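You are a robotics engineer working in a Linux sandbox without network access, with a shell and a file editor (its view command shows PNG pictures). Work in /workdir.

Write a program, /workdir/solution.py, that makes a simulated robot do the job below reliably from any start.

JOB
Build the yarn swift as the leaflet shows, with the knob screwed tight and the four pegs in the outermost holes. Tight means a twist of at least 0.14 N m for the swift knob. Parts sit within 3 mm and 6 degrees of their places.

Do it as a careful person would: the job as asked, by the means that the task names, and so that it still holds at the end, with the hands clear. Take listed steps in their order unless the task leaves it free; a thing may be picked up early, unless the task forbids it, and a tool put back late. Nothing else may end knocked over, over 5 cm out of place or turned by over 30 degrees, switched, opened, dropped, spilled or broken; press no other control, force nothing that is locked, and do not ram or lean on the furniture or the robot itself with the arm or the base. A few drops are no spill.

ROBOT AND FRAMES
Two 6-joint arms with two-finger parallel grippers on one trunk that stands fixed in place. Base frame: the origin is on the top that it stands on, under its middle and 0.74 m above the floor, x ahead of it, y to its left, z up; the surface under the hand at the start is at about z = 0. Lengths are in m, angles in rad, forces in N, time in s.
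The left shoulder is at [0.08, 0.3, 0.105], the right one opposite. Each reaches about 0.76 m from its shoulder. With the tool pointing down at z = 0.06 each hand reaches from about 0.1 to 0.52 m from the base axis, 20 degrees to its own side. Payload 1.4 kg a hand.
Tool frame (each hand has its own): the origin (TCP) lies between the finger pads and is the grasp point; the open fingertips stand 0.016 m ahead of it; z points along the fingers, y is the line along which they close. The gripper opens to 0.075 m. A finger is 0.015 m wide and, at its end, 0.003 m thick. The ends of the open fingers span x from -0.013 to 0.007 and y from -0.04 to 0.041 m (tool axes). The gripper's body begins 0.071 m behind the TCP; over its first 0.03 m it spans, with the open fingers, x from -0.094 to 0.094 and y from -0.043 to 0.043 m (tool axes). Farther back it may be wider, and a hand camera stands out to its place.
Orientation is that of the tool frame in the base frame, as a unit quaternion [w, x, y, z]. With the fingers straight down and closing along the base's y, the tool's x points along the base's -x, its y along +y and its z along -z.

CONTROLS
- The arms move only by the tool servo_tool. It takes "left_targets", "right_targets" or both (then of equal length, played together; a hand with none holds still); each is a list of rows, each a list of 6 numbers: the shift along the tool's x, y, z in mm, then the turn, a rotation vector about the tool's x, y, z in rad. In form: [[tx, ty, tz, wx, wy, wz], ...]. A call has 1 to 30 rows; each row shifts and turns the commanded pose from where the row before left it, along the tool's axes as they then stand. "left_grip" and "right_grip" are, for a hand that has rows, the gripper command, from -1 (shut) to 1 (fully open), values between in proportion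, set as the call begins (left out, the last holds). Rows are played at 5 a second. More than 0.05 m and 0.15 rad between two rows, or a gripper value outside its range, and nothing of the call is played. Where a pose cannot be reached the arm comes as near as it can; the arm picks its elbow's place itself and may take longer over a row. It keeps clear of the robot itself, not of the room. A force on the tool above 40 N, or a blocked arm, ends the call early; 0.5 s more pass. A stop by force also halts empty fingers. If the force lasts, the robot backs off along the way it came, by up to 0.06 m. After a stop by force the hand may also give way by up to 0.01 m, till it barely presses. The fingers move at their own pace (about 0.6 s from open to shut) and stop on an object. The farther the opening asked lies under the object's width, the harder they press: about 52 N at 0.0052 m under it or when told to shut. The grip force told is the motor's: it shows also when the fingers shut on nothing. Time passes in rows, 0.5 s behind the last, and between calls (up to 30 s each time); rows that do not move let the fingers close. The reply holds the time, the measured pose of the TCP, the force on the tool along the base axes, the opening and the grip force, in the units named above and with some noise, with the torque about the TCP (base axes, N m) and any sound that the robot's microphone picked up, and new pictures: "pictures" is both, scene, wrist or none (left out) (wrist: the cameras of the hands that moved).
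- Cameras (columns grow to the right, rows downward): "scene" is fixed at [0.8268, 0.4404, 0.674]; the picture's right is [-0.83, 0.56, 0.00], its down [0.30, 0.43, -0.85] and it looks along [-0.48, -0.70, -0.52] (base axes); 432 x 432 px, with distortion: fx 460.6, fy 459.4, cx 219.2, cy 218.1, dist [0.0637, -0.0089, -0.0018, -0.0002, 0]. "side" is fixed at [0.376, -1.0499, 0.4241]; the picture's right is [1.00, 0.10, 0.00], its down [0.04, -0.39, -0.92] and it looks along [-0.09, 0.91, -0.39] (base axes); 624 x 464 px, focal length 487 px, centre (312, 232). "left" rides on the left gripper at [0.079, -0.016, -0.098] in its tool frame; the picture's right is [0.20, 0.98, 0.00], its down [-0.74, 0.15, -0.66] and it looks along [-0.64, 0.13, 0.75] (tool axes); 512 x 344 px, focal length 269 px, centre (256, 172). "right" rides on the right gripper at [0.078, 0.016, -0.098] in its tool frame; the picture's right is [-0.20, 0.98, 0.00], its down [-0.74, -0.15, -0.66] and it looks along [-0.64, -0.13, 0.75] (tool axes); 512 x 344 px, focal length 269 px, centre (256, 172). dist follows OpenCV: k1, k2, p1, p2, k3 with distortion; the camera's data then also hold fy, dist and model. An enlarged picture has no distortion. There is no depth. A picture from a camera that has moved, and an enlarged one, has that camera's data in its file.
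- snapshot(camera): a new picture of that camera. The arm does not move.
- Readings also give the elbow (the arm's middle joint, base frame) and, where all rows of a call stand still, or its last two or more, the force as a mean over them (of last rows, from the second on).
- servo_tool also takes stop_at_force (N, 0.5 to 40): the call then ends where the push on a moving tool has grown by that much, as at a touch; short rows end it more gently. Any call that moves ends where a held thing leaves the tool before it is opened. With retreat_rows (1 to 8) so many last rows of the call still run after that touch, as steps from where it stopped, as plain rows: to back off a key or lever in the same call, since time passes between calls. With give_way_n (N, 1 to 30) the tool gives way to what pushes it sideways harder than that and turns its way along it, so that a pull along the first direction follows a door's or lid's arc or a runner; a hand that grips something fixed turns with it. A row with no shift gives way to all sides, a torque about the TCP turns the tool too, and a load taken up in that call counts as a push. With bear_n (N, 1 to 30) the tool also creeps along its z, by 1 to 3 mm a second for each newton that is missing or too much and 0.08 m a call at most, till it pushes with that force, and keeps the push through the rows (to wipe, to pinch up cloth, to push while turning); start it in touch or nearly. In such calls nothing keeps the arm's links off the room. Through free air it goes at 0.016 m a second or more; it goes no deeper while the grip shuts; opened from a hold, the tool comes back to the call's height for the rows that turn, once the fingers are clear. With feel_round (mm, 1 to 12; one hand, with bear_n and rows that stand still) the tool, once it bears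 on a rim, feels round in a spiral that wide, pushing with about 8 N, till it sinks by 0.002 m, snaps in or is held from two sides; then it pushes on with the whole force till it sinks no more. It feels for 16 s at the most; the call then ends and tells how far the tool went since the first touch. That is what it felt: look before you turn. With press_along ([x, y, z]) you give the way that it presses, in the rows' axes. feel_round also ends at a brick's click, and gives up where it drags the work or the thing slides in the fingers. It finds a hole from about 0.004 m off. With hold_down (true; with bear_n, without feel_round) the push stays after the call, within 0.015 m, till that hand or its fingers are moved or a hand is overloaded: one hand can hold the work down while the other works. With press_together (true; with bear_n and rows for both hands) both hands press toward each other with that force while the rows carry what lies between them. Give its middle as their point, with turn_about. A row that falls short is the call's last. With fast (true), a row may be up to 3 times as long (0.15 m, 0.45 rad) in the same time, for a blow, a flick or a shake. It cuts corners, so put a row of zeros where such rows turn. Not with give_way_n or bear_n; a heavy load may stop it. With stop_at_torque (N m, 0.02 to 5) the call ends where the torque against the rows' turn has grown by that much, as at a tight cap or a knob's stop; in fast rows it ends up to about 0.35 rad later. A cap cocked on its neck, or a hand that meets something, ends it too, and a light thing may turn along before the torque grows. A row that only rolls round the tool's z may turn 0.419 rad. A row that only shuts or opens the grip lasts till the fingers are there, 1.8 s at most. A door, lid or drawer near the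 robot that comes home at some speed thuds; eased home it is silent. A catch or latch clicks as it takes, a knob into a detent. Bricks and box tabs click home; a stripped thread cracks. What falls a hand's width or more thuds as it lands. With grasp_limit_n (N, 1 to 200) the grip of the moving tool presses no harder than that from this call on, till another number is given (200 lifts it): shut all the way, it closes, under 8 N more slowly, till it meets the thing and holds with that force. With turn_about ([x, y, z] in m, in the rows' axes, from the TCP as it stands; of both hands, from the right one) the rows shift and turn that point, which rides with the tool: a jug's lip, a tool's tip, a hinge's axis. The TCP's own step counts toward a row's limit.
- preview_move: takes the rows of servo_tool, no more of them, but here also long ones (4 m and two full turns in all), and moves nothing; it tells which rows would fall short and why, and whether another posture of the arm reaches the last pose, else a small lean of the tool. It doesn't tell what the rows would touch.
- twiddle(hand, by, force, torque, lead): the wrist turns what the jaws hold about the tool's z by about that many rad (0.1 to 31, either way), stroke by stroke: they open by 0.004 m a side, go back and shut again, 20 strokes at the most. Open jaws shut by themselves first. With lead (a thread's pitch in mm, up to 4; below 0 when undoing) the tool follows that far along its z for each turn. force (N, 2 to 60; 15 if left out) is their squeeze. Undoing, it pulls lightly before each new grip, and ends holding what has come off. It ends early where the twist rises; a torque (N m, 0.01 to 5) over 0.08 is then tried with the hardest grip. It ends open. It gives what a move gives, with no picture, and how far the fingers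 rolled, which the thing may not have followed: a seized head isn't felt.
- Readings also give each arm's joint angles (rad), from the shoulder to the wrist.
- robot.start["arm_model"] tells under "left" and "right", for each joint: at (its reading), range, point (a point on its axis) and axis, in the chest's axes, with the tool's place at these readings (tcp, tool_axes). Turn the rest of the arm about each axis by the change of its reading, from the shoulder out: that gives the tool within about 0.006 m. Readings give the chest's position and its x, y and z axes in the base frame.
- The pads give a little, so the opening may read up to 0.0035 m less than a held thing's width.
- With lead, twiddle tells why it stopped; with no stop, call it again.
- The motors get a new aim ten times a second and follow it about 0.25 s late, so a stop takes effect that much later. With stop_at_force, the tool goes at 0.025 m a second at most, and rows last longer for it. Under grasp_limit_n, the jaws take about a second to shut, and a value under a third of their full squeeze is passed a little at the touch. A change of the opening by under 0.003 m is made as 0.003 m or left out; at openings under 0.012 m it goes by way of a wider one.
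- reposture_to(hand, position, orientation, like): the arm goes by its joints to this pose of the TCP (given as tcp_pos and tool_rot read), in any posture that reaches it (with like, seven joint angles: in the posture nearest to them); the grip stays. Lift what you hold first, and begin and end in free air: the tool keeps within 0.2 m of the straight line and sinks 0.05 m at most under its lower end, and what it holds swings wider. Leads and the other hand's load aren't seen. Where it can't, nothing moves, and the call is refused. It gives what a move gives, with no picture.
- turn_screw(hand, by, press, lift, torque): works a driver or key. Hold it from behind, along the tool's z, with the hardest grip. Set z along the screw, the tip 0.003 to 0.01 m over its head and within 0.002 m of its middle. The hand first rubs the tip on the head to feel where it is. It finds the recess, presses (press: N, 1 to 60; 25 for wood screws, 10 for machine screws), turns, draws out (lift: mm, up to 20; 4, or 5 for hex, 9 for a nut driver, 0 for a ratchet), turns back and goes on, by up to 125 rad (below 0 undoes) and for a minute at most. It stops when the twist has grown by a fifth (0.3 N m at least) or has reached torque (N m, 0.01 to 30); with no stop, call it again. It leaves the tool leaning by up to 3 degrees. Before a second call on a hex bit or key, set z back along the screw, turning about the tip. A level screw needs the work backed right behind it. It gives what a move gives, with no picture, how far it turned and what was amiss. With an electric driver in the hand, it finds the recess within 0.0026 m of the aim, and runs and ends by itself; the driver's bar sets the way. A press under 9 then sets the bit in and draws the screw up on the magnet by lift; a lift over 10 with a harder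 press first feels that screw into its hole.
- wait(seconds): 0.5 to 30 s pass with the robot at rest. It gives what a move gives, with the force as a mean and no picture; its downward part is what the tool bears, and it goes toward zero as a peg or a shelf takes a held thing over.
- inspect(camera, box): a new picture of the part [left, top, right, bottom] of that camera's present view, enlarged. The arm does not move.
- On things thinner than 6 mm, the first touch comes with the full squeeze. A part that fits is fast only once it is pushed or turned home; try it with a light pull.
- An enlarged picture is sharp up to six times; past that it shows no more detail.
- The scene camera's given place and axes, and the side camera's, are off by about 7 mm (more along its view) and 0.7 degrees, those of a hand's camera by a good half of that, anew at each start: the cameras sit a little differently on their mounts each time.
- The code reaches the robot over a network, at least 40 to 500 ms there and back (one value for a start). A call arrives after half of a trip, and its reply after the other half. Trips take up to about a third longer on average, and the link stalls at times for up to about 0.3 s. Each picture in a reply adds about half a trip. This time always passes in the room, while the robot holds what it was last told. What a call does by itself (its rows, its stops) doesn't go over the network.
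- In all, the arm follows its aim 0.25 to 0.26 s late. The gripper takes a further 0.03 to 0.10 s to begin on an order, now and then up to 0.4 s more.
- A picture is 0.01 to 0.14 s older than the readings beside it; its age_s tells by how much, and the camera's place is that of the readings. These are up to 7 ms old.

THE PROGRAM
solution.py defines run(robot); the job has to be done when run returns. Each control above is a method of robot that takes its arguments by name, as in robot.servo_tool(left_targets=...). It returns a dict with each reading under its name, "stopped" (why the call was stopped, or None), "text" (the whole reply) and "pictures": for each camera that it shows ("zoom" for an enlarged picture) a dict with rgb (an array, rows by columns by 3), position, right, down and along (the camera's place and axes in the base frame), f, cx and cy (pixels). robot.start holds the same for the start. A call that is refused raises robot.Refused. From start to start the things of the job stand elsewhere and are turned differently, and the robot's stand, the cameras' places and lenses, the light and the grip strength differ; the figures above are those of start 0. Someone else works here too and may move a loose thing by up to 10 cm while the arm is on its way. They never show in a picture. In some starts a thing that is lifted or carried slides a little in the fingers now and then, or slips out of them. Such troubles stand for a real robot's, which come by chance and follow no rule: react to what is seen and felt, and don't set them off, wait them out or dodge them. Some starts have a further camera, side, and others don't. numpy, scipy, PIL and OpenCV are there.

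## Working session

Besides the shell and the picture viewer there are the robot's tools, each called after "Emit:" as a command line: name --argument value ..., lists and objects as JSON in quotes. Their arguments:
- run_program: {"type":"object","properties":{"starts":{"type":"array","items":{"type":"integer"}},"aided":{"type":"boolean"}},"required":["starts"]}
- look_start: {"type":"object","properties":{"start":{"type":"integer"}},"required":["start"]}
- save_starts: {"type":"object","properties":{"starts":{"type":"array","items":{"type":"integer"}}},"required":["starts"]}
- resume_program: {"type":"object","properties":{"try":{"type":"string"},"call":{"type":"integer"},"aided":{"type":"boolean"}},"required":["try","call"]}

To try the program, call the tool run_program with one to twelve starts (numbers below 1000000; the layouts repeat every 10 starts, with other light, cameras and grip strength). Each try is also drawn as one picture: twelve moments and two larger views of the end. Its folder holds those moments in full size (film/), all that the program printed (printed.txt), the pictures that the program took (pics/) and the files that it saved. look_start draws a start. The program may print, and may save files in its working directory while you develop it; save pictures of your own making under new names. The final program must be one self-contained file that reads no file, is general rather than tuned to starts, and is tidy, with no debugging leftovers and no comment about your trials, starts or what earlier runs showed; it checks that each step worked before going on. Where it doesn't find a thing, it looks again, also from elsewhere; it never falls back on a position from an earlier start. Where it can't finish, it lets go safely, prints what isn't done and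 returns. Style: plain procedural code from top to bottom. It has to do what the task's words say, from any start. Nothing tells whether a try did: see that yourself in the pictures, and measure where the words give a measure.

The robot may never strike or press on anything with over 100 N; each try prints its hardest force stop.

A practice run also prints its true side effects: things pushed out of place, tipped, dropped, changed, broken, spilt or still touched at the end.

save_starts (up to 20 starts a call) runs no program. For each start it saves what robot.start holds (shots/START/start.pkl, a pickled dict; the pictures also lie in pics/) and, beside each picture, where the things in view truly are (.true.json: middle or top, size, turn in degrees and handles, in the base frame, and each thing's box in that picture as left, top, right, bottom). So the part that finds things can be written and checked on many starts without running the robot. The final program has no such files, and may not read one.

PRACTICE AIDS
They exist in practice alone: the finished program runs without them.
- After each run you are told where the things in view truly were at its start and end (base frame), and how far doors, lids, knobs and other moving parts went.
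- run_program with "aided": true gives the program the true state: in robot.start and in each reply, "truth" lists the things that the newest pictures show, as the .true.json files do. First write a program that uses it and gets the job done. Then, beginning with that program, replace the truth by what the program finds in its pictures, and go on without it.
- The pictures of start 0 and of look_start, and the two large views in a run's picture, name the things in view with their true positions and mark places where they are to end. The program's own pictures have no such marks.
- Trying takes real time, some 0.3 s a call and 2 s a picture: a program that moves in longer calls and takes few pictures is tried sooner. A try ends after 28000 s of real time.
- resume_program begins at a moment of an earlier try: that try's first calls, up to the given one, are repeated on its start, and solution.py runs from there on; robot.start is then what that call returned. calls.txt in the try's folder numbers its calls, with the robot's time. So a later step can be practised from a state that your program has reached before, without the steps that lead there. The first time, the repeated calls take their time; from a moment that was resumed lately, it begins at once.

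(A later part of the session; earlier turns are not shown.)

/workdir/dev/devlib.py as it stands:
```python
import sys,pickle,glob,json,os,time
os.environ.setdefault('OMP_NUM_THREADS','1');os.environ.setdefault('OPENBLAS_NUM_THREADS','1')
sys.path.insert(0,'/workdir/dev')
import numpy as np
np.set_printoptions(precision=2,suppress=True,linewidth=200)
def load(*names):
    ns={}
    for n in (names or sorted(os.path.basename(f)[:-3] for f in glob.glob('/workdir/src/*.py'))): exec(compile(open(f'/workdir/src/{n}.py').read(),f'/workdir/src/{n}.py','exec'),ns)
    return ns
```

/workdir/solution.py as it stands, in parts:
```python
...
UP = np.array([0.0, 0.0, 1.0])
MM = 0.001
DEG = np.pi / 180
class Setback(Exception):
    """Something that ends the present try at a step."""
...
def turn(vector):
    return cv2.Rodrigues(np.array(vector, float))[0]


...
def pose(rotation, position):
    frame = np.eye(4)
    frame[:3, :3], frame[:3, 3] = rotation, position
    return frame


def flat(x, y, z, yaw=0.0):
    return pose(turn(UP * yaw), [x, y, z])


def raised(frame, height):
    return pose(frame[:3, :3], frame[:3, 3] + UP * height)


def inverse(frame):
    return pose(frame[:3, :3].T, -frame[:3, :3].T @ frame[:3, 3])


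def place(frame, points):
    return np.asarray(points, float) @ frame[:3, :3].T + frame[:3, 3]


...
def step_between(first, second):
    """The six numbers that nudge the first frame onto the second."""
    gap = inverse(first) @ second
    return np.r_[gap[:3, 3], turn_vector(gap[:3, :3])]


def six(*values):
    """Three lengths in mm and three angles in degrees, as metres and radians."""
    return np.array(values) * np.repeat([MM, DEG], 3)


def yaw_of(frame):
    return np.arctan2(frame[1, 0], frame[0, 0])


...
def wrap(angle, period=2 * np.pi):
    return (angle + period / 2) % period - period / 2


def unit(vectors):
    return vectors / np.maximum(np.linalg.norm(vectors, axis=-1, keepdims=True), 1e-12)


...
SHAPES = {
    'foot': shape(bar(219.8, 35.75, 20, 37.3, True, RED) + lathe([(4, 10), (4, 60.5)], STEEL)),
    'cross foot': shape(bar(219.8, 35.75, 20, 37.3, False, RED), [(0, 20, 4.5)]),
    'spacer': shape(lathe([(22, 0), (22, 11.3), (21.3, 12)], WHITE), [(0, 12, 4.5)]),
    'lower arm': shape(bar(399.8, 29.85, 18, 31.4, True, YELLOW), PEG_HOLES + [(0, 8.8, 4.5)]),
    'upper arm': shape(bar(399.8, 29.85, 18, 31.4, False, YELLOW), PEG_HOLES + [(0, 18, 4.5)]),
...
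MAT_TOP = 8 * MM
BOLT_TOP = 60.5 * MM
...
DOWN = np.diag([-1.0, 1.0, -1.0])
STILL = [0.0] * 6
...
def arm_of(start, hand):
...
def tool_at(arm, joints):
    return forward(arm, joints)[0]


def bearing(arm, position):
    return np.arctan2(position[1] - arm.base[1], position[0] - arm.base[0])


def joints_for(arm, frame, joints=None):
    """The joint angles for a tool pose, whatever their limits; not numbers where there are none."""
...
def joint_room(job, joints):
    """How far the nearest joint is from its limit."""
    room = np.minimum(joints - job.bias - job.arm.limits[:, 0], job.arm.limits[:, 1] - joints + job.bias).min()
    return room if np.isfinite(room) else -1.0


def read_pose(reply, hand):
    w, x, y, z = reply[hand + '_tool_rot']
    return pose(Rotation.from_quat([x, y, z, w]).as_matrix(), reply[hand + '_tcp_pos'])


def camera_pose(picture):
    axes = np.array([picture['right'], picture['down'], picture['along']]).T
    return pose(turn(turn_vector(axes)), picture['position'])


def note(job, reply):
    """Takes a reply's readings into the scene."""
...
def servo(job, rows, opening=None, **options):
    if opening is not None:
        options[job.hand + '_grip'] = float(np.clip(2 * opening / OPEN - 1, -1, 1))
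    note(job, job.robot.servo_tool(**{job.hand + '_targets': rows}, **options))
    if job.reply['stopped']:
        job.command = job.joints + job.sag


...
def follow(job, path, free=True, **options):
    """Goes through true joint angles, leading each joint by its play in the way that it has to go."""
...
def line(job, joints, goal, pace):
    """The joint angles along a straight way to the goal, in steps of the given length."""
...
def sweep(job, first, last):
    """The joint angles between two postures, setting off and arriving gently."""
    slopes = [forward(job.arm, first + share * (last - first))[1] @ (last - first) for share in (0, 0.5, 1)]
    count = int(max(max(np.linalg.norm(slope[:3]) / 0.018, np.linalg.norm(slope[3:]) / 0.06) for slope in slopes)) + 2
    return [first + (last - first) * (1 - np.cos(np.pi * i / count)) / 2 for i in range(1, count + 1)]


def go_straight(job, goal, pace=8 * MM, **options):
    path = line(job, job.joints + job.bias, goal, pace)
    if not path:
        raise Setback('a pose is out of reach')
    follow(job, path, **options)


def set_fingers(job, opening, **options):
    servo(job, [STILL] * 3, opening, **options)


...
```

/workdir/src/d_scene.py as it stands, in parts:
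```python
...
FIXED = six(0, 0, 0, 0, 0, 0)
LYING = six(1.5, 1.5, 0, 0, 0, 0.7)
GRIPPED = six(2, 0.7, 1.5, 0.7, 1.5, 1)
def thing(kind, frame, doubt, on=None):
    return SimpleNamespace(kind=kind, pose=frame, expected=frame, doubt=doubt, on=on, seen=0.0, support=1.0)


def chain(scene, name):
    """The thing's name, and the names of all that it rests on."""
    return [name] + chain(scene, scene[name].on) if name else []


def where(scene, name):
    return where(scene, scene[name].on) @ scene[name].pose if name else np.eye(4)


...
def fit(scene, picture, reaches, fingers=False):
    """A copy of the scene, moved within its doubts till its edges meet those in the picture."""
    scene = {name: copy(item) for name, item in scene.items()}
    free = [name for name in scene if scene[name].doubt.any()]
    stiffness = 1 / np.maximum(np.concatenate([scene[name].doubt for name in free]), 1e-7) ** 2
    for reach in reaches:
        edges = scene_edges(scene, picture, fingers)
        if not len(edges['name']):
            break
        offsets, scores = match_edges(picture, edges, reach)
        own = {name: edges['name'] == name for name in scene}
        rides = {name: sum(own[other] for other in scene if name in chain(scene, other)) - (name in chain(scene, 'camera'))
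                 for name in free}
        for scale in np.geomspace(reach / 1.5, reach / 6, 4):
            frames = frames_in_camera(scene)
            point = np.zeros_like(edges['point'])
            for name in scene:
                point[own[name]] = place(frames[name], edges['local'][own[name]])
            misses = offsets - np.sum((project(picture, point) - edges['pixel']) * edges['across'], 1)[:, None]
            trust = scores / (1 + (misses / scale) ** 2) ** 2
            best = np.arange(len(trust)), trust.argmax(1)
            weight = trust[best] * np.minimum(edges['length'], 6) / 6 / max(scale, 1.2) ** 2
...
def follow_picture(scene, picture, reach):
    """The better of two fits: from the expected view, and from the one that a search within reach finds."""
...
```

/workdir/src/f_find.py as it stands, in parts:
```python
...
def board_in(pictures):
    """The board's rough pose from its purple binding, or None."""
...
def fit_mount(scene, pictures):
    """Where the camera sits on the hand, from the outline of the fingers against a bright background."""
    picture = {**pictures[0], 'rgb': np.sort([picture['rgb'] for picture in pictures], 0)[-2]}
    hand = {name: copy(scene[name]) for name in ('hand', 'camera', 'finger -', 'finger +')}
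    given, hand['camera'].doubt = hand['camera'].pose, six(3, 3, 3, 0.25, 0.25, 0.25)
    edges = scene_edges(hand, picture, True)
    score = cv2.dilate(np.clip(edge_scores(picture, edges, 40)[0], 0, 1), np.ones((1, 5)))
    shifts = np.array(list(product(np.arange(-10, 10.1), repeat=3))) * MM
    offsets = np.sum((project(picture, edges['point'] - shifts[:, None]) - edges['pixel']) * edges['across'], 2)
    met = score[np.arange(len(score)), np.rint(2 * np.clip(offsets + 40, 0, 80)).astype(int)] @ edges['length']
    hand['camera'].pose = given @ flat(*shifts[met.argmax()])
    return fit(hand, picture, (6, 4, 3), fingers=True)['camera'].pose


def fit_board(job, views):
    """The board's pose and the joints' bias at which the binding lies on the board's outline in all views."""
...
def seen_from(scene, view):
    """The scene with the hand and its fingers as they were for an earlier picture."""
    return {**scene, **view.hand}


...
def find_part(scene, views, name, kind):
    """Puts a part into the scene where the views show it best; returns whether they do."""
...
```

```bash
cd /workdir && python - <<'E'
s=open('src/f_find.py').read()
s=s.replace("six(3, 3, 3, 0.25, 0.25, 0.25)","six(4, 4, 6, 0.45, 0.45, 0.45)").replace("product(np.arange(-10, 10.1), repeat=3)","product(range(-10, 11), range(-10, 11), range(-16, 17, 2))").replace("(6, 4, 3), fingers","(8, 6, 4, 3), fingers")
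open('src/f_find.py','w').write(s)
s=open('src/d_scene.py').read()
s=s.replace("LYING = six(1.5, 1.5, 0, 0, 0, 0.7)","LYING = six(1.2, 1.2, 0, 0, 0, 0.6)\nREAD = six(3, 3, 3, 0.7, 0.7, 0.7)")
s=s.replace("""    free = [name for name in scene if scene[name].doubt.any()]
    stiffness = 1 / np.maximum(np.concatenate([scene[name].doubt for name in free]), 1e-7) ** 2
""","")
s=s.replace("""                 for name in free}
""","""                 for name in scene if scene[name].doubt.any()}
        free = [name for name in rides if np.any(rides[name]) or name == 'hand']
        stiffness = 1 / np.maximum(np.concatenate([scene[name].doubt for name in free]), 1e-7) ** 2
""")
open('src/d_scene.py','w').write(s)
E
cat > src/g_plan.py <<'E'
# ---------------------------------------------------------------- planning grips and ways

PEGS = ['peg 1', 'peg 2', 'peg 3', 'peg 4']
ROUND = ('spacer', 'knob', 'peg')
BODY = np.array([(x, y, -71) for x in range(-45, 106, 15) for y in range(-90, 91, 15) if x <= 45 or abs(y) <= 45]) * MM


def hand_points(opening):
    fingers = [place(flat(0, side * opening / 2, 0), SHAPES[name]['point'][::2]) for side, name in ((-1, 'finger -'), (1, 'finger +'))]
    return np.vstack(fingers + [BODY])


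def distances(job, points, skip=()):
    """How far each point is from the robot's column and the things in the room, up to 40 mm."""
    found = np.maximum(np.linalg.norm(points[:, :2] - job.arm.base[:2], axis=1) - 0.06, points[:, 2] - 0.13).clip(max=40 * MM)
    if 'board' not in skip:
        found = np.minimum(found, points[:, 2] - MAT_TOP)
    for name, item in job.scene.items():
        if name in skip or name == 'board' or 'hand' in chain(job.scene, name):
            continue
        local, form = place(inverse(where(job.scene, name)), points), SHAPES[item.kind]
        near = np.flatnonzero((np.abs(local - UP * form['size'][2] / 2) < form['size'] / 2 + 40 * MM).all(1))
        for body in form['solids']:
            found[near] = np.minimum(found[near], (local[near] @ body['normals'].T - body['offsets']).max(1))
    return found


def clearance(job, frames, points, skip=()):
    return distances(job, np.vstack([place(frame, points) for frame in frames]), skip).min()


def carried_points(job):
    held = [place(item.pose, SHAPES[item.kind]['point'][::2]) for name, item in job.scene.items() if name == job.held]
    return np.vstack([hand_points(job.width)] + held)


def best_turn(job, kind, frame, grip, rise, opening, skip):
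    """Of the poses that are the same for such a part, the one where the hand has most room and reach, and its merit."""
    options = []
    for yaw in np.arange(-180, 180, 15 if kind in ROUND else 180) * DEG:
        tool = frame @ flat(0, 0, 0, yaw) @ grip
        low = joints_for(job.arm, tool)
        if joint_room(job, low) < 0.03:
            continue
        reach = min(joint_room(job, low), joint_room(job, joints_for(job.arm, raised(tool, rise), low)))
        room = clearance(job, [tool, raised(tool, rise)], hand_points(opening), skip)
        options.append((min(reach / 0.15, room / (10 * MM), 1) - 0.05 * abs(low[5]), yaw))
    merit, yaw = max(options, default=(-9, 0))
    return frame @ flat(0, 0, 0, yaw), merit


def rise_from(job, joints, height):
    """The way straight up to that height of the tool, as far as the arm reaches."""
    start = tool_at(job.arm, joints)
    path = line(job, joints, raised(start, height - start[2, 3]), 10 * MM) if height > start[2, 3] else []
    return [joints] + [step for step in path if joint_room(job, step) > 0.03]


def plan_way(job, goal):
    """The lowest way up, across and down to a pose on which the hand and its load keep clear of everything."""
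    first, last, points = job.joints + job.bias, joints_for(job.arm, goal), carried_points(job)
    if joint_room(job, last) < 0:
        raise Setback('a pose is out of reach')
    best = (-1, None)
    for height in np.arange(min(job.scene['hand'].pose[2, 3], goal[2, 3]), 0.21, 15 * MM):
        up, down = rise_from(job, first, height), rise_from(job, last, height)
        middle = tool_at(job.arm, (up[-1] + down[-1]) / 2)
        ways = [sweep(job, up[-1], down[-1])]
        for radius in (0.26, 0.19):
            over = job.arm.base + unit((middle[:3, 3] - job.arm.base) * [1, 1, 0]) * radius + UP * height
            via = joints_for(job.arm, pose(middle[:3, :3], over), up[-1])
            if joint_room(job, via) > 0.03:
                ways.append(sweep(job, up[-1], via) + sweep(job, via, down[-1]))
        for way in ways:
            room = clearance(job, [tool_at(job.arm, joints) for joints in [up[-1]] + way], points)
            if room > best[0]:
                best = (room, up[1:] + way + down[-2::-1])
            if room > 13 * MM:
                return best[1]
    if best[0] < 3 * MM:
        raise Setback('there is no clear way')
    return best[1]


def cross_points(half_length, half_width, height):
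    side = np.array([(x, y, height) for x in np.linspace(-half_length, half_length, 21) for y in (-half_width, half_width)])
    return np.vstack([side, side[:, [1, 0, 2]]])


def plan_site(job):
    """The foot's nearest pose at which the whole swift has room on the mat and all its holes can be reached."""
    foot, board = job.scene['foot'].pose, inverse(job.scene['board'].pose)
    shifts = np.array(list(product(np.arange(-0.12, 0.121, 0.015), np.arange(-0.12, 0.121, 0.015), np.arange(-90, 90, 5) * DEG)))
    sites = np.array([foot @ flat(x, y, 0, yaw) for x, y, yaw in shifts])

    def spread(points):
        return np.einsum('nij,pj->npi', sites[:, :3, :3], points) + sites[:, None, :3, 3]

    def room(points, skip):
        return distances(job, spread(points).reshape(-1, 3), ['foot', 'board'] + skip).reshape(len(sites), -1).min(1)

    on_mat = (SHAPES['board']['size'][:2] / 2 - np.abs(place(board, spread(cross_points(0.11, 0.018, 0)))[..., :2])).min((1, 2))
    radii = np.linalg.norm((spread(cross_points(0.18, 0, 0)[[0, 41, 42, 83]]) - job.arm.base)[..., :2], axis=2)
    reach = np.minimum(radii.min(1) - 0.115, 0.38 - radii.max(1))
    keep = (on_mat > 0) & (reach > 0)
    if not keep.any():
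        raise Setback('there is no room for the swift')
    sites, shifts, on_mat, reach = sites[keep], shifts[keep], on_mat[keep], reach[keep]
    feet = np.minimum(room(cross_points(0.11, 0.018, 0.01), ['cross foot']), room(cross_points(0.11, 0.018, 0.01)[:42], []))
    arms = room(cross_points(0.2, 0.015, 0.01), ['cross foot', 'spacer', 'lower arm'])
    merit = np.min([on_mat / 0.01, reach / 0.02, feet / 0.02, arms / 0.015], 0).clip(max=1)
    best = np.argmax(merit - 2 * np.linalg.norm(shifts[:, :2], axis=1) - 0.1 * np.abs(shifts[:, 2]) - 0.1 * shifts.round(6).any(1))
    if merit[best] < 0.2:
        raise Setback('there is no room for the swift')
    return sites[best]


E
cat > src/h_handle.py <<'E'
# ---------------------------------------------------------------- looking, taking and placing

def view_now(job):
    hand = {name: copy(job.scene[name]) for name in ('hand', 'finger -', 'finger +')}
    return SimpleNamespace(picture=job.reply['pictures'][job.hand], joints=job.joints, hand=hand)


def settle_scene(scene):
    for item in scene.values():
        if item.on is None:
            item.expected = item.pose


def look(job):
    """Takes a picture and fits the scene to it."""
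    servo(job, [STILL], pictures='wrist')
    job.scene = follow_picture(job.scene, job.reply['pictures'][job.hand], 24)
    job.bias = joints_for(job.arm, job.scene['hand'].pose, job.joints + job.bias) - job.joints
    settle_scene(job.scene)


def travel(job, goal, **options):
    follow(job, plan_way(job, goal), **options)


def creep(job, goal, point, tolerance):
    """Corrects by the readings till a point of the tool is level with its place at the goal."""
    for _ in range(5):
        go_straight(job, goal)
        miss = place(job.scene['hand'].pose, point) - place(goal, point)
        if np.linalg.norm(miss * [1, 1, 0.4]) < tolerance:
            return


def grips(kind):
    """Tool poses on a part that leave its joint free; a leaning tool reaches farther."""
    along, height, leans = {'foot': (0.036, 0.020, (0, 10)), 'cross foot': (0.036, 0.020, (0, 10)),
                            'lower arm': (0.034, 0.019, (0, 10)), 'upper arm': (0.034, 0.019, (0, 10)),
                            'spacer': (0, 0.0185, (0,)), 'knob': (0, 0.0225, (0,)), 'peg': (0, 0.055, (20, 10))}[kind]
    return [pose(turn([0, -lean * DEG, 0]) @ DOWN, [along, 0, height]) for lean in leans]


def pick(job, name):
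    """Takes a part and lifts it a little."""
    kind = job.scene[name].kind
    width = SHAPES[kind]['size'][1]
    opening = width + 20 * MM
    options = [(*best_turn(job, kind, where(job.scene, name), grip, 30 * MM, opening, ['board', name]), grip) for grip in grips(kind)]
    frame, merit, grip = max(options, key=lambda option: min(option[1], 0.7))
    if merit < -0.1:
        raise Setback(f'the {name} cannot be reached')
    job.scene[name] = thing(kind, frame, LYING)
    set_fingers(job, opening)
    depth = min(SHAPES[kind]['size'][2], 20 * MM if kind == 'foot' else 1) - grip[2, 3] + 16 * MM
    travel(job, raised(frame @ grip, min(depth, 25 * MM) + 18 * MM))
    look(job)
    for height in (min(depth, 25 * MM) + 4 * MM, 0):
        creep(job, raised(where(job.scene, name) @ grip, height), np.zeros(3), 0.8 * MM)
        look(job)
    set_fingers(job, 0)
    look(job)
    job.scene[name] = thing(kind, inverse(job.scene['hand'].pose) @ where(job.scene, name), GRIPPED, 'hand')
    job.held = name
    go_straight(job, raised(job.scene['hand'].pose, 22 * MM))
    look(job)


def miss_of(job, base, seat):
    """How far the held part is from a seat on its base, along the seat's axes."""
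    return step_between(where(job.scene, base) @ seat, where(job.scene, job.held))


def hand_over(job, base, seat, height):
    return raised(where(job.scene, base) @ seat, height) @ inverse(job.scene[job.held].pose)


def line_up(job, base, seat, height, tolerance):
    """Looks and corrects till the held part is straight above its seat."""
    for _ in range(8):
        creep(job, hand_over(job, base, seat, height), job.scene[job.held].pose[:3, 3], 0.8 * tolerance)
        look(job)
        miss = miss_of(job, base, seat)
        if np.linalg.norm(miss[:2]) < tolerance and abs(miss[2] - height) < 1.2 * MM and np.abs(miss[3:]).max() < 0.8 * DEG:
            return


def carry_to(job, base, seat, height):
    """Brings the held part above its seat; returns the seat, turned as suits the hand."""
    item = job.scene[job.held]
    frame, merit = best_turn(job, item.kind, where(job.scene, base) @ seat, inverse(item.pose), height, job.width + 12 * MM, ['board'])
    if merit < -0.5:
        raise Setback(f'the place for the {job.held} cannot be reached')
    seat = inverse(where(job.scene, base)) @ frame
    travel(job, hand_over(job, base, seat, height))
    look(job)
    return seat


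def push_in(job, base, seat, mouth, depth):
    """Lowers the held part through the mouth of a fit; where it catches, lifts it and aims anew."""
    for _ in range(6):
        line_up(job, base, seat, mouth + 2.5 * MM, 0.5 * MM)
        go_straight(job, hand_over(job, base, seat, mouth - depth), 2 * MM, free=False)
        look(job)
        if miss_of(job, base, seat)[2] < mouth - 2.5 * MM:
            return
    raise Setback(f'the {job.held} does not go in')


def let_go(job, base, seat, doubt):
    """Opens the fingers a little and rises."""
    name, job.held = job.held, None
    job.scene[name] = thing(job.scene[name].kind, seat, doubt, base)
    set_fingers(job, job.width + 14 * MM)
    follow(job, rise_from(job, job.joints + job.bias, job.scene['hand'].pose[2, 3] + 25 * MM))
    look(job)


E
cat > src/z_run.py <<'E'
# ---------------------------------------------------------------- the job

def begin(robot):
    start = robot.start
    board = board_in(start['pictures'].values())
    hand = 'right' if board[1, 3] < 0 else 'left'
    mount = inverse(read_pose(start, hand)) @ camera_pose(start['pictures'][hand])
    scene = {'hand': thing(None, np.eye(4), READ), 'camera': thing(None, mount, FIXED, 'hand'),
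             'finger -': thing('finger -', np.eye(4), FIXED, 'hand'), 'finger +': thing('finger +', np.eye(4), FIXED, 'hand'),
             'board': thing('board', board, FIXED)}
    job = SimpleNamespace(robot=robot, hand=hand, arm=arm_of(start, hand), scene=scene, bias=np.zeros(6), sag=np.zeros(6), held=None)
    note(job, start)
    job.command = job.joints
    return job


def above(job, azimuth, radius, height):
    return pose(turn(UP * azimuth) @ DOWN, job.arm.base + [radius * np.cos(azimuth), radius * np.sin(azimuth), height])


def survey(job):
    ends = sorted(bearing(job.arm, end) for end in place(job.scene['board'].pose, [[-0.28, 0, 0], [0.28, 0, 0]]))
    azimuths = np.linspace(*ends, 4)
    views = []
    for azimuth, radius in [(a, 0.28) for a in azimuths] + [(a, 0.15) for a in azimuths[::-1]]:
        follow(job, sweep(job, job.joints + job.bias, joints_for(job.arm, above(job, azimuth, radius, 0.145))))
        servo(job, [STILL], pictures='wrist')
        views.append(view_now(job))
    job.scene['camera'].pose = fit_mount(job.scene, [view.picture for view in views])
    job.scene['board'].pose, job.bias = fit_board(job, views)
    for view in views:
        view.hand['hand'] = thing(None, tool_at(job.arm, view.joints + job.bias), READ)
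    for name in ('lower arm', 'upper arm', 'foot', 'cross foot', 'rack', 'knob', 'spacer'):
        find_part(job.scene, views, name, name)
        if name == 'rack':
            holes = [job.scene['rack'].pose @ flat(x * MM, 0, 2 * MM) for x in (-82.5, -27.5, 27.5, 82.5)]
            for peg, hole in zip(PEGS, sorted(holes, key=lambda hole: np.linalg.norm(hole[:3, 3] - job.arm.base))):
                job.scene[peg] = thing('peg', hole, LYING)
    for view in views + views:
        job.scene = fit(seen_from(job.scene, view), view.picture, (10, 5, 3))
        settle_scene(job.scene)
    job.bias = joints_for(job.arm, job.scene['hand'].pose, job.joints + job.bias) - job.joints


def set_foot(job):
    site = plan_site(job)
    pick(job, 'foot')
    seat = carry_to(job, None, site, 15 * MM)
    creep(job, hand_over(job, None, seat, 4 * MM), np.zeros(3), 1 * MM)
    go_straight(job, hand_over(job, None, seat, -0.5 * MM), 3 * MM, free=False)
    look(job)
    lying = where(job.scene, 'foot')
    let_go(job, None, flat(*lying[:2, 3], MAT_TOP, yaw_of(lying)), LYING)


def thread_on(job, name, base, seat, notch, doubt):
    pick(job, name)
    mouth = BOLT_TOP + MAT_TOP - (where(job.scene, base) @ seat)[2, 3]
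    seat = carry_to(job, base, seat, mouth + 12 * MM)
    push_in(job, base, seat, mouth, 7 * MM)
    if notch:
        go_straight(job, hand_over(job, base, seat, notch + 3 * MM), 4 * MM, free=False)
        go_straight(job, hand_over(job, base, seat, notch - 7 * MM), 2 * MM, free=False)
        look(job)
    go_straight(job, hand_over(job, base, seat, -1 * MM), 3 * MM, free=False)
    look(job)
    let_go(job, base, seat, doubt)


def screw_knob(job):
    pick(job, 'knob')
    seat = carry_to(job, 'foot', flat(0, 0, 50 * MM), 25 * MM)
    line_up(job, 'foot', seat, 13 * MM, 0.5 * MM)
    go_straight(job, hand_over(job, 'foot', seat, 4 * MM), 2 * MM, free=False)
    look(job)
    for _ in range(2):
        note(job, job.robot.twiddle(hand=job.hand, by=20, force=15, torque=0.2, lead=1.25))
        job.command = job.joints + job.sag
        print(job.reply['text'][:300], job.reply['stopped'], [l for l in job.reply['text'].split('\n') if not l.startswith(('left', 'right', 'chest'))])
        look(job)
    let_go(job, 'foot', seat, six(0.4, 0.4, 3, 0.3, 0.3, 0))


def set_peg(job, name, base, along):
    pick(job, name)
    seat = carry_to(job, base, flat(along, 0, 2 * MM), 30 * MM)
    push_in(job, base, seat, 16 * MM, 7 * MM)
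    go_straight(job, hand_over(job, base, seat, -1.5 * MM), 3 * MM, free=False)
    look(job)
    let_go(job, base, seat, six(0.4, 0.4, 3, 2, 2, 0))


def run(robot):
    job = begin(robot)
    survey(job)
    set_foot(job)
    thread_on(job, 'cross foot', 'foot', flat(0, 0, 0, np.pi / 2), 20 * MM, six(0.3, 0.3, 1, 0.3, 0.3, 1))
    thread_on(job, 'spacer', 'foot', flat(0, 0, 20 * MM), 0, six(0.4, 0.4, 1, 0.3, 0.3, 0))
    thread_on(job, 'lower arm', 'foot', flat(0, 0, 32 * MM), 0, six(0.3, 0.3, 1, 0.3, 0.3, 4))
    thread_on(job, 'upper arm', 'lower arm', flat(0, 0, 0, np.pi / 2), 18 * MM, six(0.3, 0.3, 1, 0.3, 0.3, 1))
    screw_knob(job)
    holes = [(arm, side * 0.18) for arm in ('lower arm', 'upper arm') for side in (-1, 1)]
    holes.sort(key=lambda hole: -np.linalg.norm(place(where(job.scene, hole[0]), [hole[1], 0, 0]) - job.scene['rack'].pose[:3, 3]))
    for name, hole in zip(PEGS, holes):
        set_peg(job, name, *hole)
    travel(job, above(job, 0, 0.22, 0.17))
E
cat > dev/wrap.py <<'E'


# ---- development logging
import pickle as _pk, traceback as _tb, sys as _sys, time as _time
_LOG = []; _TXT = []; _N = [0]
np.set_printoptions(precision=2, suppress=True, linewidth=220)
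def _say(*a): _TXT.append(' '.join(str(x) for x in a))
def _stack():
    f = _sys._getframe(2); out = []
    while f and f.f_code.co_name != '_real_run' and len(out) < 9:
        n = f.f_code.co_name
        if n not in ('run', 'wrapped', '<module>'): out.append(n)
        if n == 'run': break
        f = f.f_back
    return '<'.join(out[:3])
_look = look
def look(job, *a, **k):
    before = job.scene['hand'].pose
    try: return _look(job, *a, **k)
    finally:
        r = job.reply; sc = {n: copy(i) for n, i in job.scene.items()}
        f = _sys._getframe(1).f_locals
        m = miss_of(job, f['base'], f['seat']) / six(1,1,1,1,1,1) if job.held and 'seat' in f and 'base' in f else ''
        if isinstance(m, str) and 'grip' in f and 'name' in f and f['name'] in sc: m = 'g' + str(step_between(where(sc, f['name']) @ f['grip'], sc['hand'].pose) / six(1,1,1,1,1,1))
        _LOG.append(dict(picture=r['pictures'].get(job.hand), scene=sc, truth=r.get('truth'), tag=_stack(), call=_N[0], held=job.held, bias=job.bias, joints=job.joints, command=job.command, sag=job.sag.copy()))
        low = {n: (round(i.seen), round(i.support, 2)) for n, i in sc.items() if i.kind and i.seen > 10 and i.support < 0.6}
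        _say(f'#{len(_LOG)-1} c{_N[0]} {_stack()} [{job.held}] w{job.width*1000:.1f} F{np.array(r[job.hand+"_ft_force"]).round(0)}', m, low or '')
class _R:
    def __init__(s, r): s.r = r; s.start = r.start; s.Refused = r.Refused; s.calls = []
    def __getattr__(s, n):
        def call(**k):
            out = getattr(s.r, n)(**k); _N[0] += 1
            s.calls.append((n, k, {a: b for a, b in out.items() if a not in ('pictures',)}))
            if out.get('stopped'): _say('   STOP', n, out['stopped'])
            extra = [l for l in out['text'].split('\n') if l.strip() and not l.startswith(('left', 'right', 'chest', 'clock')) and 'picture' not in l]
            if extra: _say('   TEXT', n, extra)
            return out
        return call
_real_run = run
def run(robot):
    r = _R(robot)
    try: _real_run(r)
    except Exception: _say(_tb.format_exc()); print(_tb.format_exc()[-700:])
    _pk.dump((robot.start, _LOG, r.calls), open('log.pkl', 'wb')); open('log.txt', 'w').write('\n'.join(_TXT) + '\n')
E
cat > mk.sh <<'E'
#!/bin/bash
cd /workdir; cat src/*.py > solution.py; [ "$1" = final ] || cat dev/wrap.py >> solution.py; python -m py_compile solution.py
E
chmod +x mk.sh; ./mk.sh
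cat > dev/t11.py <<'E'
from devlib import *
NS=load();globals().update(NS)
class Rb:
    def __init__(s,n):
        s.start,s.views=pickle.load(open(f'runs/007_start{n}/survey.pkl','rb'));s.i=0
    def servo_tool(s,**k):
        r=s.views[s.i].reply
        if 'pictures' in k: s.i+=1
        return r
for n in (1,2):
    job=begin(Rb(n));t=time.time();survey(job);print(time.time()-t,job.bias/DEG);t=time.time()
    for k,i in job.scene.items(): print(k,(i.pose[:3,3]*1000).round(1),round(yaw_of(i.pose)/DEG,1),end='; ')
    site=plan_site(job);print('\nsite',site[:3,3]*1000,yaw_of(site)/DEG,time.time()-t)
    for name in ['foot','cross foot','spacer','lower arm','upper arm','knob']+PEGS:
        t=time.time();kind=job.scene[name].kind
        o=[best_turn(job,kind,where(job.scene,name),g,.03,SHAPES[kind]['size'][1]+.02,['board',name]) for g in grips(kind)]
        print(name,[(round(yaw_of(f)/DEG),round(m,2)) for f,m in o],round(time.time()-t,1));del job.scene[name]
E
python dev/t11.py
```

```text
8.569451570510864 [-0.11 -0.46  1.18  4.25 -0.97 -2.35]
hand [ 137.1 -406.9  148.4] 127.2; camera [ 75.9  13.3 -95.2] 101.7; finger - [  0.  -37.5   0. ] 0.0; finger + [ 0.  37.5  0. ] 0.0; board [ 265.6 -349.4    0. ] 89.9; lower arm [ 340.5 -333.6    8. ] 90.0; upper arm [ 403.  -333.2    8. ] 90.1; foot [ 210.8 -348.3    8. ] 90.0; cross foot [ 235.4 -588.9    8. ] -179.7; rack [279.4 -74.1   8. ] 179.9; peg 1 [199.6 -73.7  10. ] 180.0; peg 2 [254.6 -74.2  10. ] -180.0; peg 3 [308.4 -74.4  10. ] 180.0; peg 4 [362.5 -74.3  10. ] -180.0; knob [ 185.  -173.6    8. ] 89.9; spacer [ 155.7 -514.1    8. ] 89.7; 
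site [ 210.86 -318.31    8.  ] 129.95584422999065 0.32953739166259766
foot [(-90, np.float64(0.96)), (-90, np.float64(0.66))] 0.0
cross foot [(0, np.float64(0.96)), (0, np.float64(0.95))] 0.0
spacer [(-60, np.float64(1.0))] 0.0
lower arm [(-90, np.float64(0.94)), (-90, np.float64(0.94))] 0.0
upper arm [(-90, np.float64(0.94)), (-90, np.float64(0.93))] 0.0
knob [(45, np.float64(1.0))] 0.0
peg 1 [(30, np.float64(0.98)), (75, np.float64(0.99))] 0.1
peg 2 [(30, np.float64(0.98)), (75, np.float64(0.98))] 0.1
peg 3 [(30, np.float64(0.99)), (15, np.float64(0.98))] 0.1
peg 4 [(30, np.float64(0.99)), (30, np.float64(0.99))] 0.1
8.879018306732178 [-1.07 -0.86  0.29  0.8  -0.07  1.33]
hand [ 151.3 -413.9  146.9] 127.0; camera [ 77.2  16.  -96.4] 101.7; finger - [  0.  -37.4   0. ] 0.0; finger + [ 0.  37.4  0. ] 0.0; board [ 282.1 -299.8    0. ] 89.8; lower arm [ 357.4 -285.4    8. ] 89.7; upper arm [ 420.  -285.2    8. ] 89.8; foot [ 227.3 -299.5    8. ] 89.8; cross foot [ 250.9 -539.5    8. ] 179.9; rack [300.2 -25.3   8. ] 179.6; peg 1 [217.9 -24.6  10. ] 179.8; peg 2 [273.2 -24.6  10. ] 179.8; peg 3 [328.3 -25.   10. ] 179.8; peg 4 [383.5 -25.5  10. ] 179.8; knob [ 202.7 -125.     8. ] 89.8; spacer [ 171.6 -464.7    8. ] 89.8; 
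site [ 227.21 -314.48    8.  ] 129.79654575061065 0.33010220527648926
foot [(90, np.float64(0.94)), (90, np.float64(0.94))] 0.0
cross foot [(0, np.float64(0.96)), (0, np.float64(0.96))] 0.0
spacer [(-60, np.float64(1.0))] 0.0
lower arm [(90, np.float64(0.94)), (90, np.float64(0.93))] 0.0
upper arm [(90, np.float64(0.93)), (90, np.float64(0.93))] 0.0
knob [(45, np.float64(1.0))] 0.0
peg 1 [(90, np.float64(0.97)), (75, np.float64(0.99))] 0.1
peg 2 [(30, np.float64(0.98)), (75, np.float64(0.98))] 0.1
peg 3 [(30, np.float64(0.99)), (75, np.float64(0.98))] 0.1
peg 4 [(45, np.float64(1.0)), (45, np.float64(1.0))] 0.1
```

```bash
cd /workdir && ls && wc -l src/* dev/wrap.py && cat mk.sh && cat src/a_base.py src/b_shapes.py
```

```text
__pycache__
dev
kin.py
mk.sh
mm.py
mont.py
pics
runs
shots
show.py
solution.py
src
start0
   88 src/a_base.py
   96 src/b_shapes.py
  136 src/c_edges.py
  113 src/d_scene.py
  146 src/e_arm.py
  186 src/f_find.py
  117 src/g_plan.py
  118 src/h_handle.py
  106 src/z_run.py
   44 dev/wrap.py
 1150 total
#!/bin/bash
cd /workdir; cat src/*.py > solution.py; [ "$1" = final ] || cat dev/wrap.py >> solution.py; python -m py_compile solution.py
"""Builds the yarn swift with one arm, guided by that hand's camera.

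A model of the kit is fitted to the edges in every picture. That tells where the hand truly is, where the
parts lie and how a held part sits in the fingers; the moves are then corrected for the joints' play.
"""
from copy import copy
from itertools import product
from types import SimpleNamespace

import cv2
import numpy as np
from scipy.linalg import eigh
from scipy.optimize import least_squares
from scipy.spatial.transform import Rotation

UP = np.array([0.0, 0.0, 1.0])
MM = 0.001
DEG = np.pi / 180


class Setback(Exception):
    """Something that ends the present try at a step."""


# ---------------------------------------------------------------- poses

def turn(vector):
    return cv2.Rodrigues(np.array(vector, float))[0]


def turn_vector(rotation):
    return Rotation.from_matrix(rotation).as_rotvec()


def pose(rotation, position):
    frame = np.eye(4)
    frame[:3, :3], frame[:3, 3] = rotation, position
    return frame


def flat(x, y, z, yaw=0.0):
    return pose(turn(UP * yaw), [x, y, z])


def raised(frame, height):
    return pose(frame[:3, :3], frame[:3, 3] + UP * height)


def inverse(frame):
    return pose(frame[:3, :3].T, -frame[:3, :3].T @ frame[:3, 3])


def place(frame, points):
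    return np.asarray(points, float) @ frame[:3, :3].T + frame[:3, 3]


def nudge(frame, step):
    """The frame shifted and turned by six numbers along its own axes."""
    return frame @ pose(turn(step[3:]), step[:3])


def step_between(first, second):
    """The six numbers that nudge the first frame onto the second."""
    gap = inverse(first) @ second
    return np.r_[gap[:3, 3], turn_vector(gap[:3, :3])]


def six(*values):
    """Three lengths in mm and three angles in degrees, as metres and radians."""
    return np.array(values) * np.repeat([MM, DEG], 3)


def yaw_of(frame):
    return np.arctan2(frame[1, 0], frame[0, 0])


def tilt_of(frame):
    return np.arccos(np.clip(frame[2, 2], -1, 1))


def wrap(angle, period=2 * np.pi):
    return (angle + period / 2) % period - period / 2


def unit(vectors):
    return vectors / np.maximum(np.linalg.norm(vectors, axis=-1, keepdims=True), 1e-12)


# ---------------------------------------------------------------- the shapes of the kit and the fingers (in mm)

# What things are made of, and how that looks beside the mat: log red/green, log green/blue, log brightness.
MAT, RED, YELLOW, PALE, WHITE, STEEL, PURPLE, TABLE, FINGER = range(9)
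LOOKS = np.array([[0, 0, 0], [0.43, 0.32, -0.2], [0.22, 0.32, 0.1], [0.14, 0.27, 0.05], [0, 0, 0.35], [0, 0, 0.3],
                  [0.25, -0.35, -0.3], [0.23, 0.29, -0.1], [0, 0, -0.9]])


def solid(low, high, stuff):
    """The convex body between two rings of corners: its planes, and points along its edges."""
    count = len(low)
    corners = np.vstack([low, high]) * MM
    ring, after = np.arange(count), (np.arange(count) + 1) % count
    faces = [corners[[i, j, count + j, count + i]] for i, j in zip(ring, after)] + [corners[:count], corners[count:]]
    middle = corners.mean(0)
    normals = unit(np.array([np.cross(face, np.roll(face, -1, 0)).sum(0) for face in faces]))
    centres = np.array([face.mean(0) for face in faces])
    normals *= np.sign(np.sum(normals * (centres - middle), 1))[:, None]
    edges = []
    for i, j in zip(ring, after):
        for a, b, left, right in ((j, count + j, i, j), (i, j, i, count), (count + i, count + j, i, count + 1)):
            along = corners[b] - corners[a]
            pieces = int(np.linalg.norm(along) / (4 * MM)) + 1
            for share in (np.arange(pieces) + 0.5) / pieces:
                edges.append(np.r_[corners[a] + share * along, along / pieces, normals[left], normals[right], count > 8])
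    return dict(normals=normals, offsets=np.sum(normals * centres, 1), middle=middle, stuff=stuff, corners=corners,
                radius=np.linalg.norm(corners - middle, axis=1).max(), edges=np.array(edges))


def slab(outline, width, stuff, y=0.0):
    """An outline of x and z, drawn out along y."""
    return solid(*[[(x, y + side * width / 2, z) for x, z in outline] for side in (-1, 1)], stuff)


def block(x0, x1, z0, z1, width, stuff, y=0.0):
    return slab([(x0, z0), (x1, z0), (x1, z1), (x0, z1)], width, stuff, y)


def circle(radius, z, count=24):
    angles = np.arange(count) * 2 * np.pi / count
    return np.c_[radius * np.cos(angles), radius * np.sin(angles), np.full(count, float(z))]


def lathe(profile, stuff):
    """A turned body from pairs of radius and height."""
    return [solid(circle(*low), circle(*high), stuff) for low, high in zip(profile, profile[1:]) if high[1] > low[1]]


def bar(length, width, height, notch, notch_up, stuff):
    """A bar with a half-lap notch in its middle and a bevel at each end."""
    def level(z):
        return z if notch_up else height - z
    end, gap = length / 2, notch / 2
    outline = [(gap, 0), (end, 0), (end, height - 3), (end - 3, height), (gap, height)]
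    halves = [slab([(side * x, level(z)) for x, z in outline], width, stuff) for side in (-1, 1)]
    return halves + [block(-gap, gap, level(0), level(height / 2 - 0.2), width, stuff)]


def shape(solids, holes=()):
    """Solids and holes (x, z, radius), with all their edge points in one table."""
    spokes = circle(1, 0, 12)
    rims = [np.c_[(spokes * radius + [x, 0, z]) * MM, np.cross(UP, spokes) * radius * MM / 2,
                  np.tile(UP, (12, 1)), -spokes, np.full(12, 2)] for x, z, radius in holes]
    table = np.vstack([body['edges'] for body in solids] + rims)
    corners = np.vstack([body['corners'] for body in solids])
    return dict(solids=solids, point=table[:, :3], tangent=table[:, 3:6], left=table[:, 6:9], right=table[:, 9:12],
                round=table[:, 12] == 1, rim=table[:, 12] == 2, size=np.ptp(corners, axis=0), stuff=solids[0]['stuff'])


def finger(side):
    levels = [(16, -5.1, 6.1, 2.9), (-9, -25, 6.8, 6.4), (-53, -45, 8, 23), (-71, -45, 8, 23)]
    rings = [[(back, 0, z), (front, 0, z), (front, side * thick, z), (back, side * thick, z)]
             for z, back, front, thick in levels]
    return shape([solid(low, high, FINGER) for low, high in zip(rings, rings[1:])])


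PEG_HOLES = [(side * x, 18, 4.9) for side in (-1, 1) for x in (110, 145, 180)]
SHAPES = {
    'foot': shape(bar(219.8, 35.75, 20, 37.3, True, RED) + lathe([(4, 10), (4, 60.5)], STEEL)),
    'cross foot': shape(bar(219.8, 35.75, 20, 37.3, False, RED), [(0, 20, 4.5)]),
    'spacer': shape(lathe([(22, 0), (22, 11.3), (21.3, 12)], WHITE), [(0, 12, 4.5)]),
    'lower arm': shape(bar(399.8, 29.85, 18, 31.4, True, YELLOW), PEG_HOLES + [(0, 8.8, 4.5)]),
    'upper arm': shape(bar(399.8, 29.85, 18, 31.4, False, YELLOW), PEG_HOLES + [(0, 18, 4.5)]),
    'knob': shape(lathe([(11, 0), (11, 5), (15.9, 7.8), (15.9, 17.5), (15, 20), (6, 23)], RED)),
    'peg': shape(lathe([(4.6, 0), (4.6, 16), (7.85, 16), (7.85, 73), (6.5, 78.5), (8.7, 83.6), (6, 91.6)], RED)),
    'rack': shape([block(-107.5, 107.5, 0, 18, 34, PALE)]),
    'board': shape([block(-312.2, 312.2, 0, 8, 324.4, MAT)]
                   + [block(side * 320, side * 312.2, 0, 8.04, 340, PURPLE) for side in (-1, 1)]
                   + [block(-312.2, 312.2, 0, 8.04, 7.8, PURPLE, side * 166.1) for side in (-1, 1)]),
    'finger -': finger(-1),
    'finger +': finger(1),
}
MAT_TOP = 8 * MM
BOLT_TOP = 60.5 * MM
```

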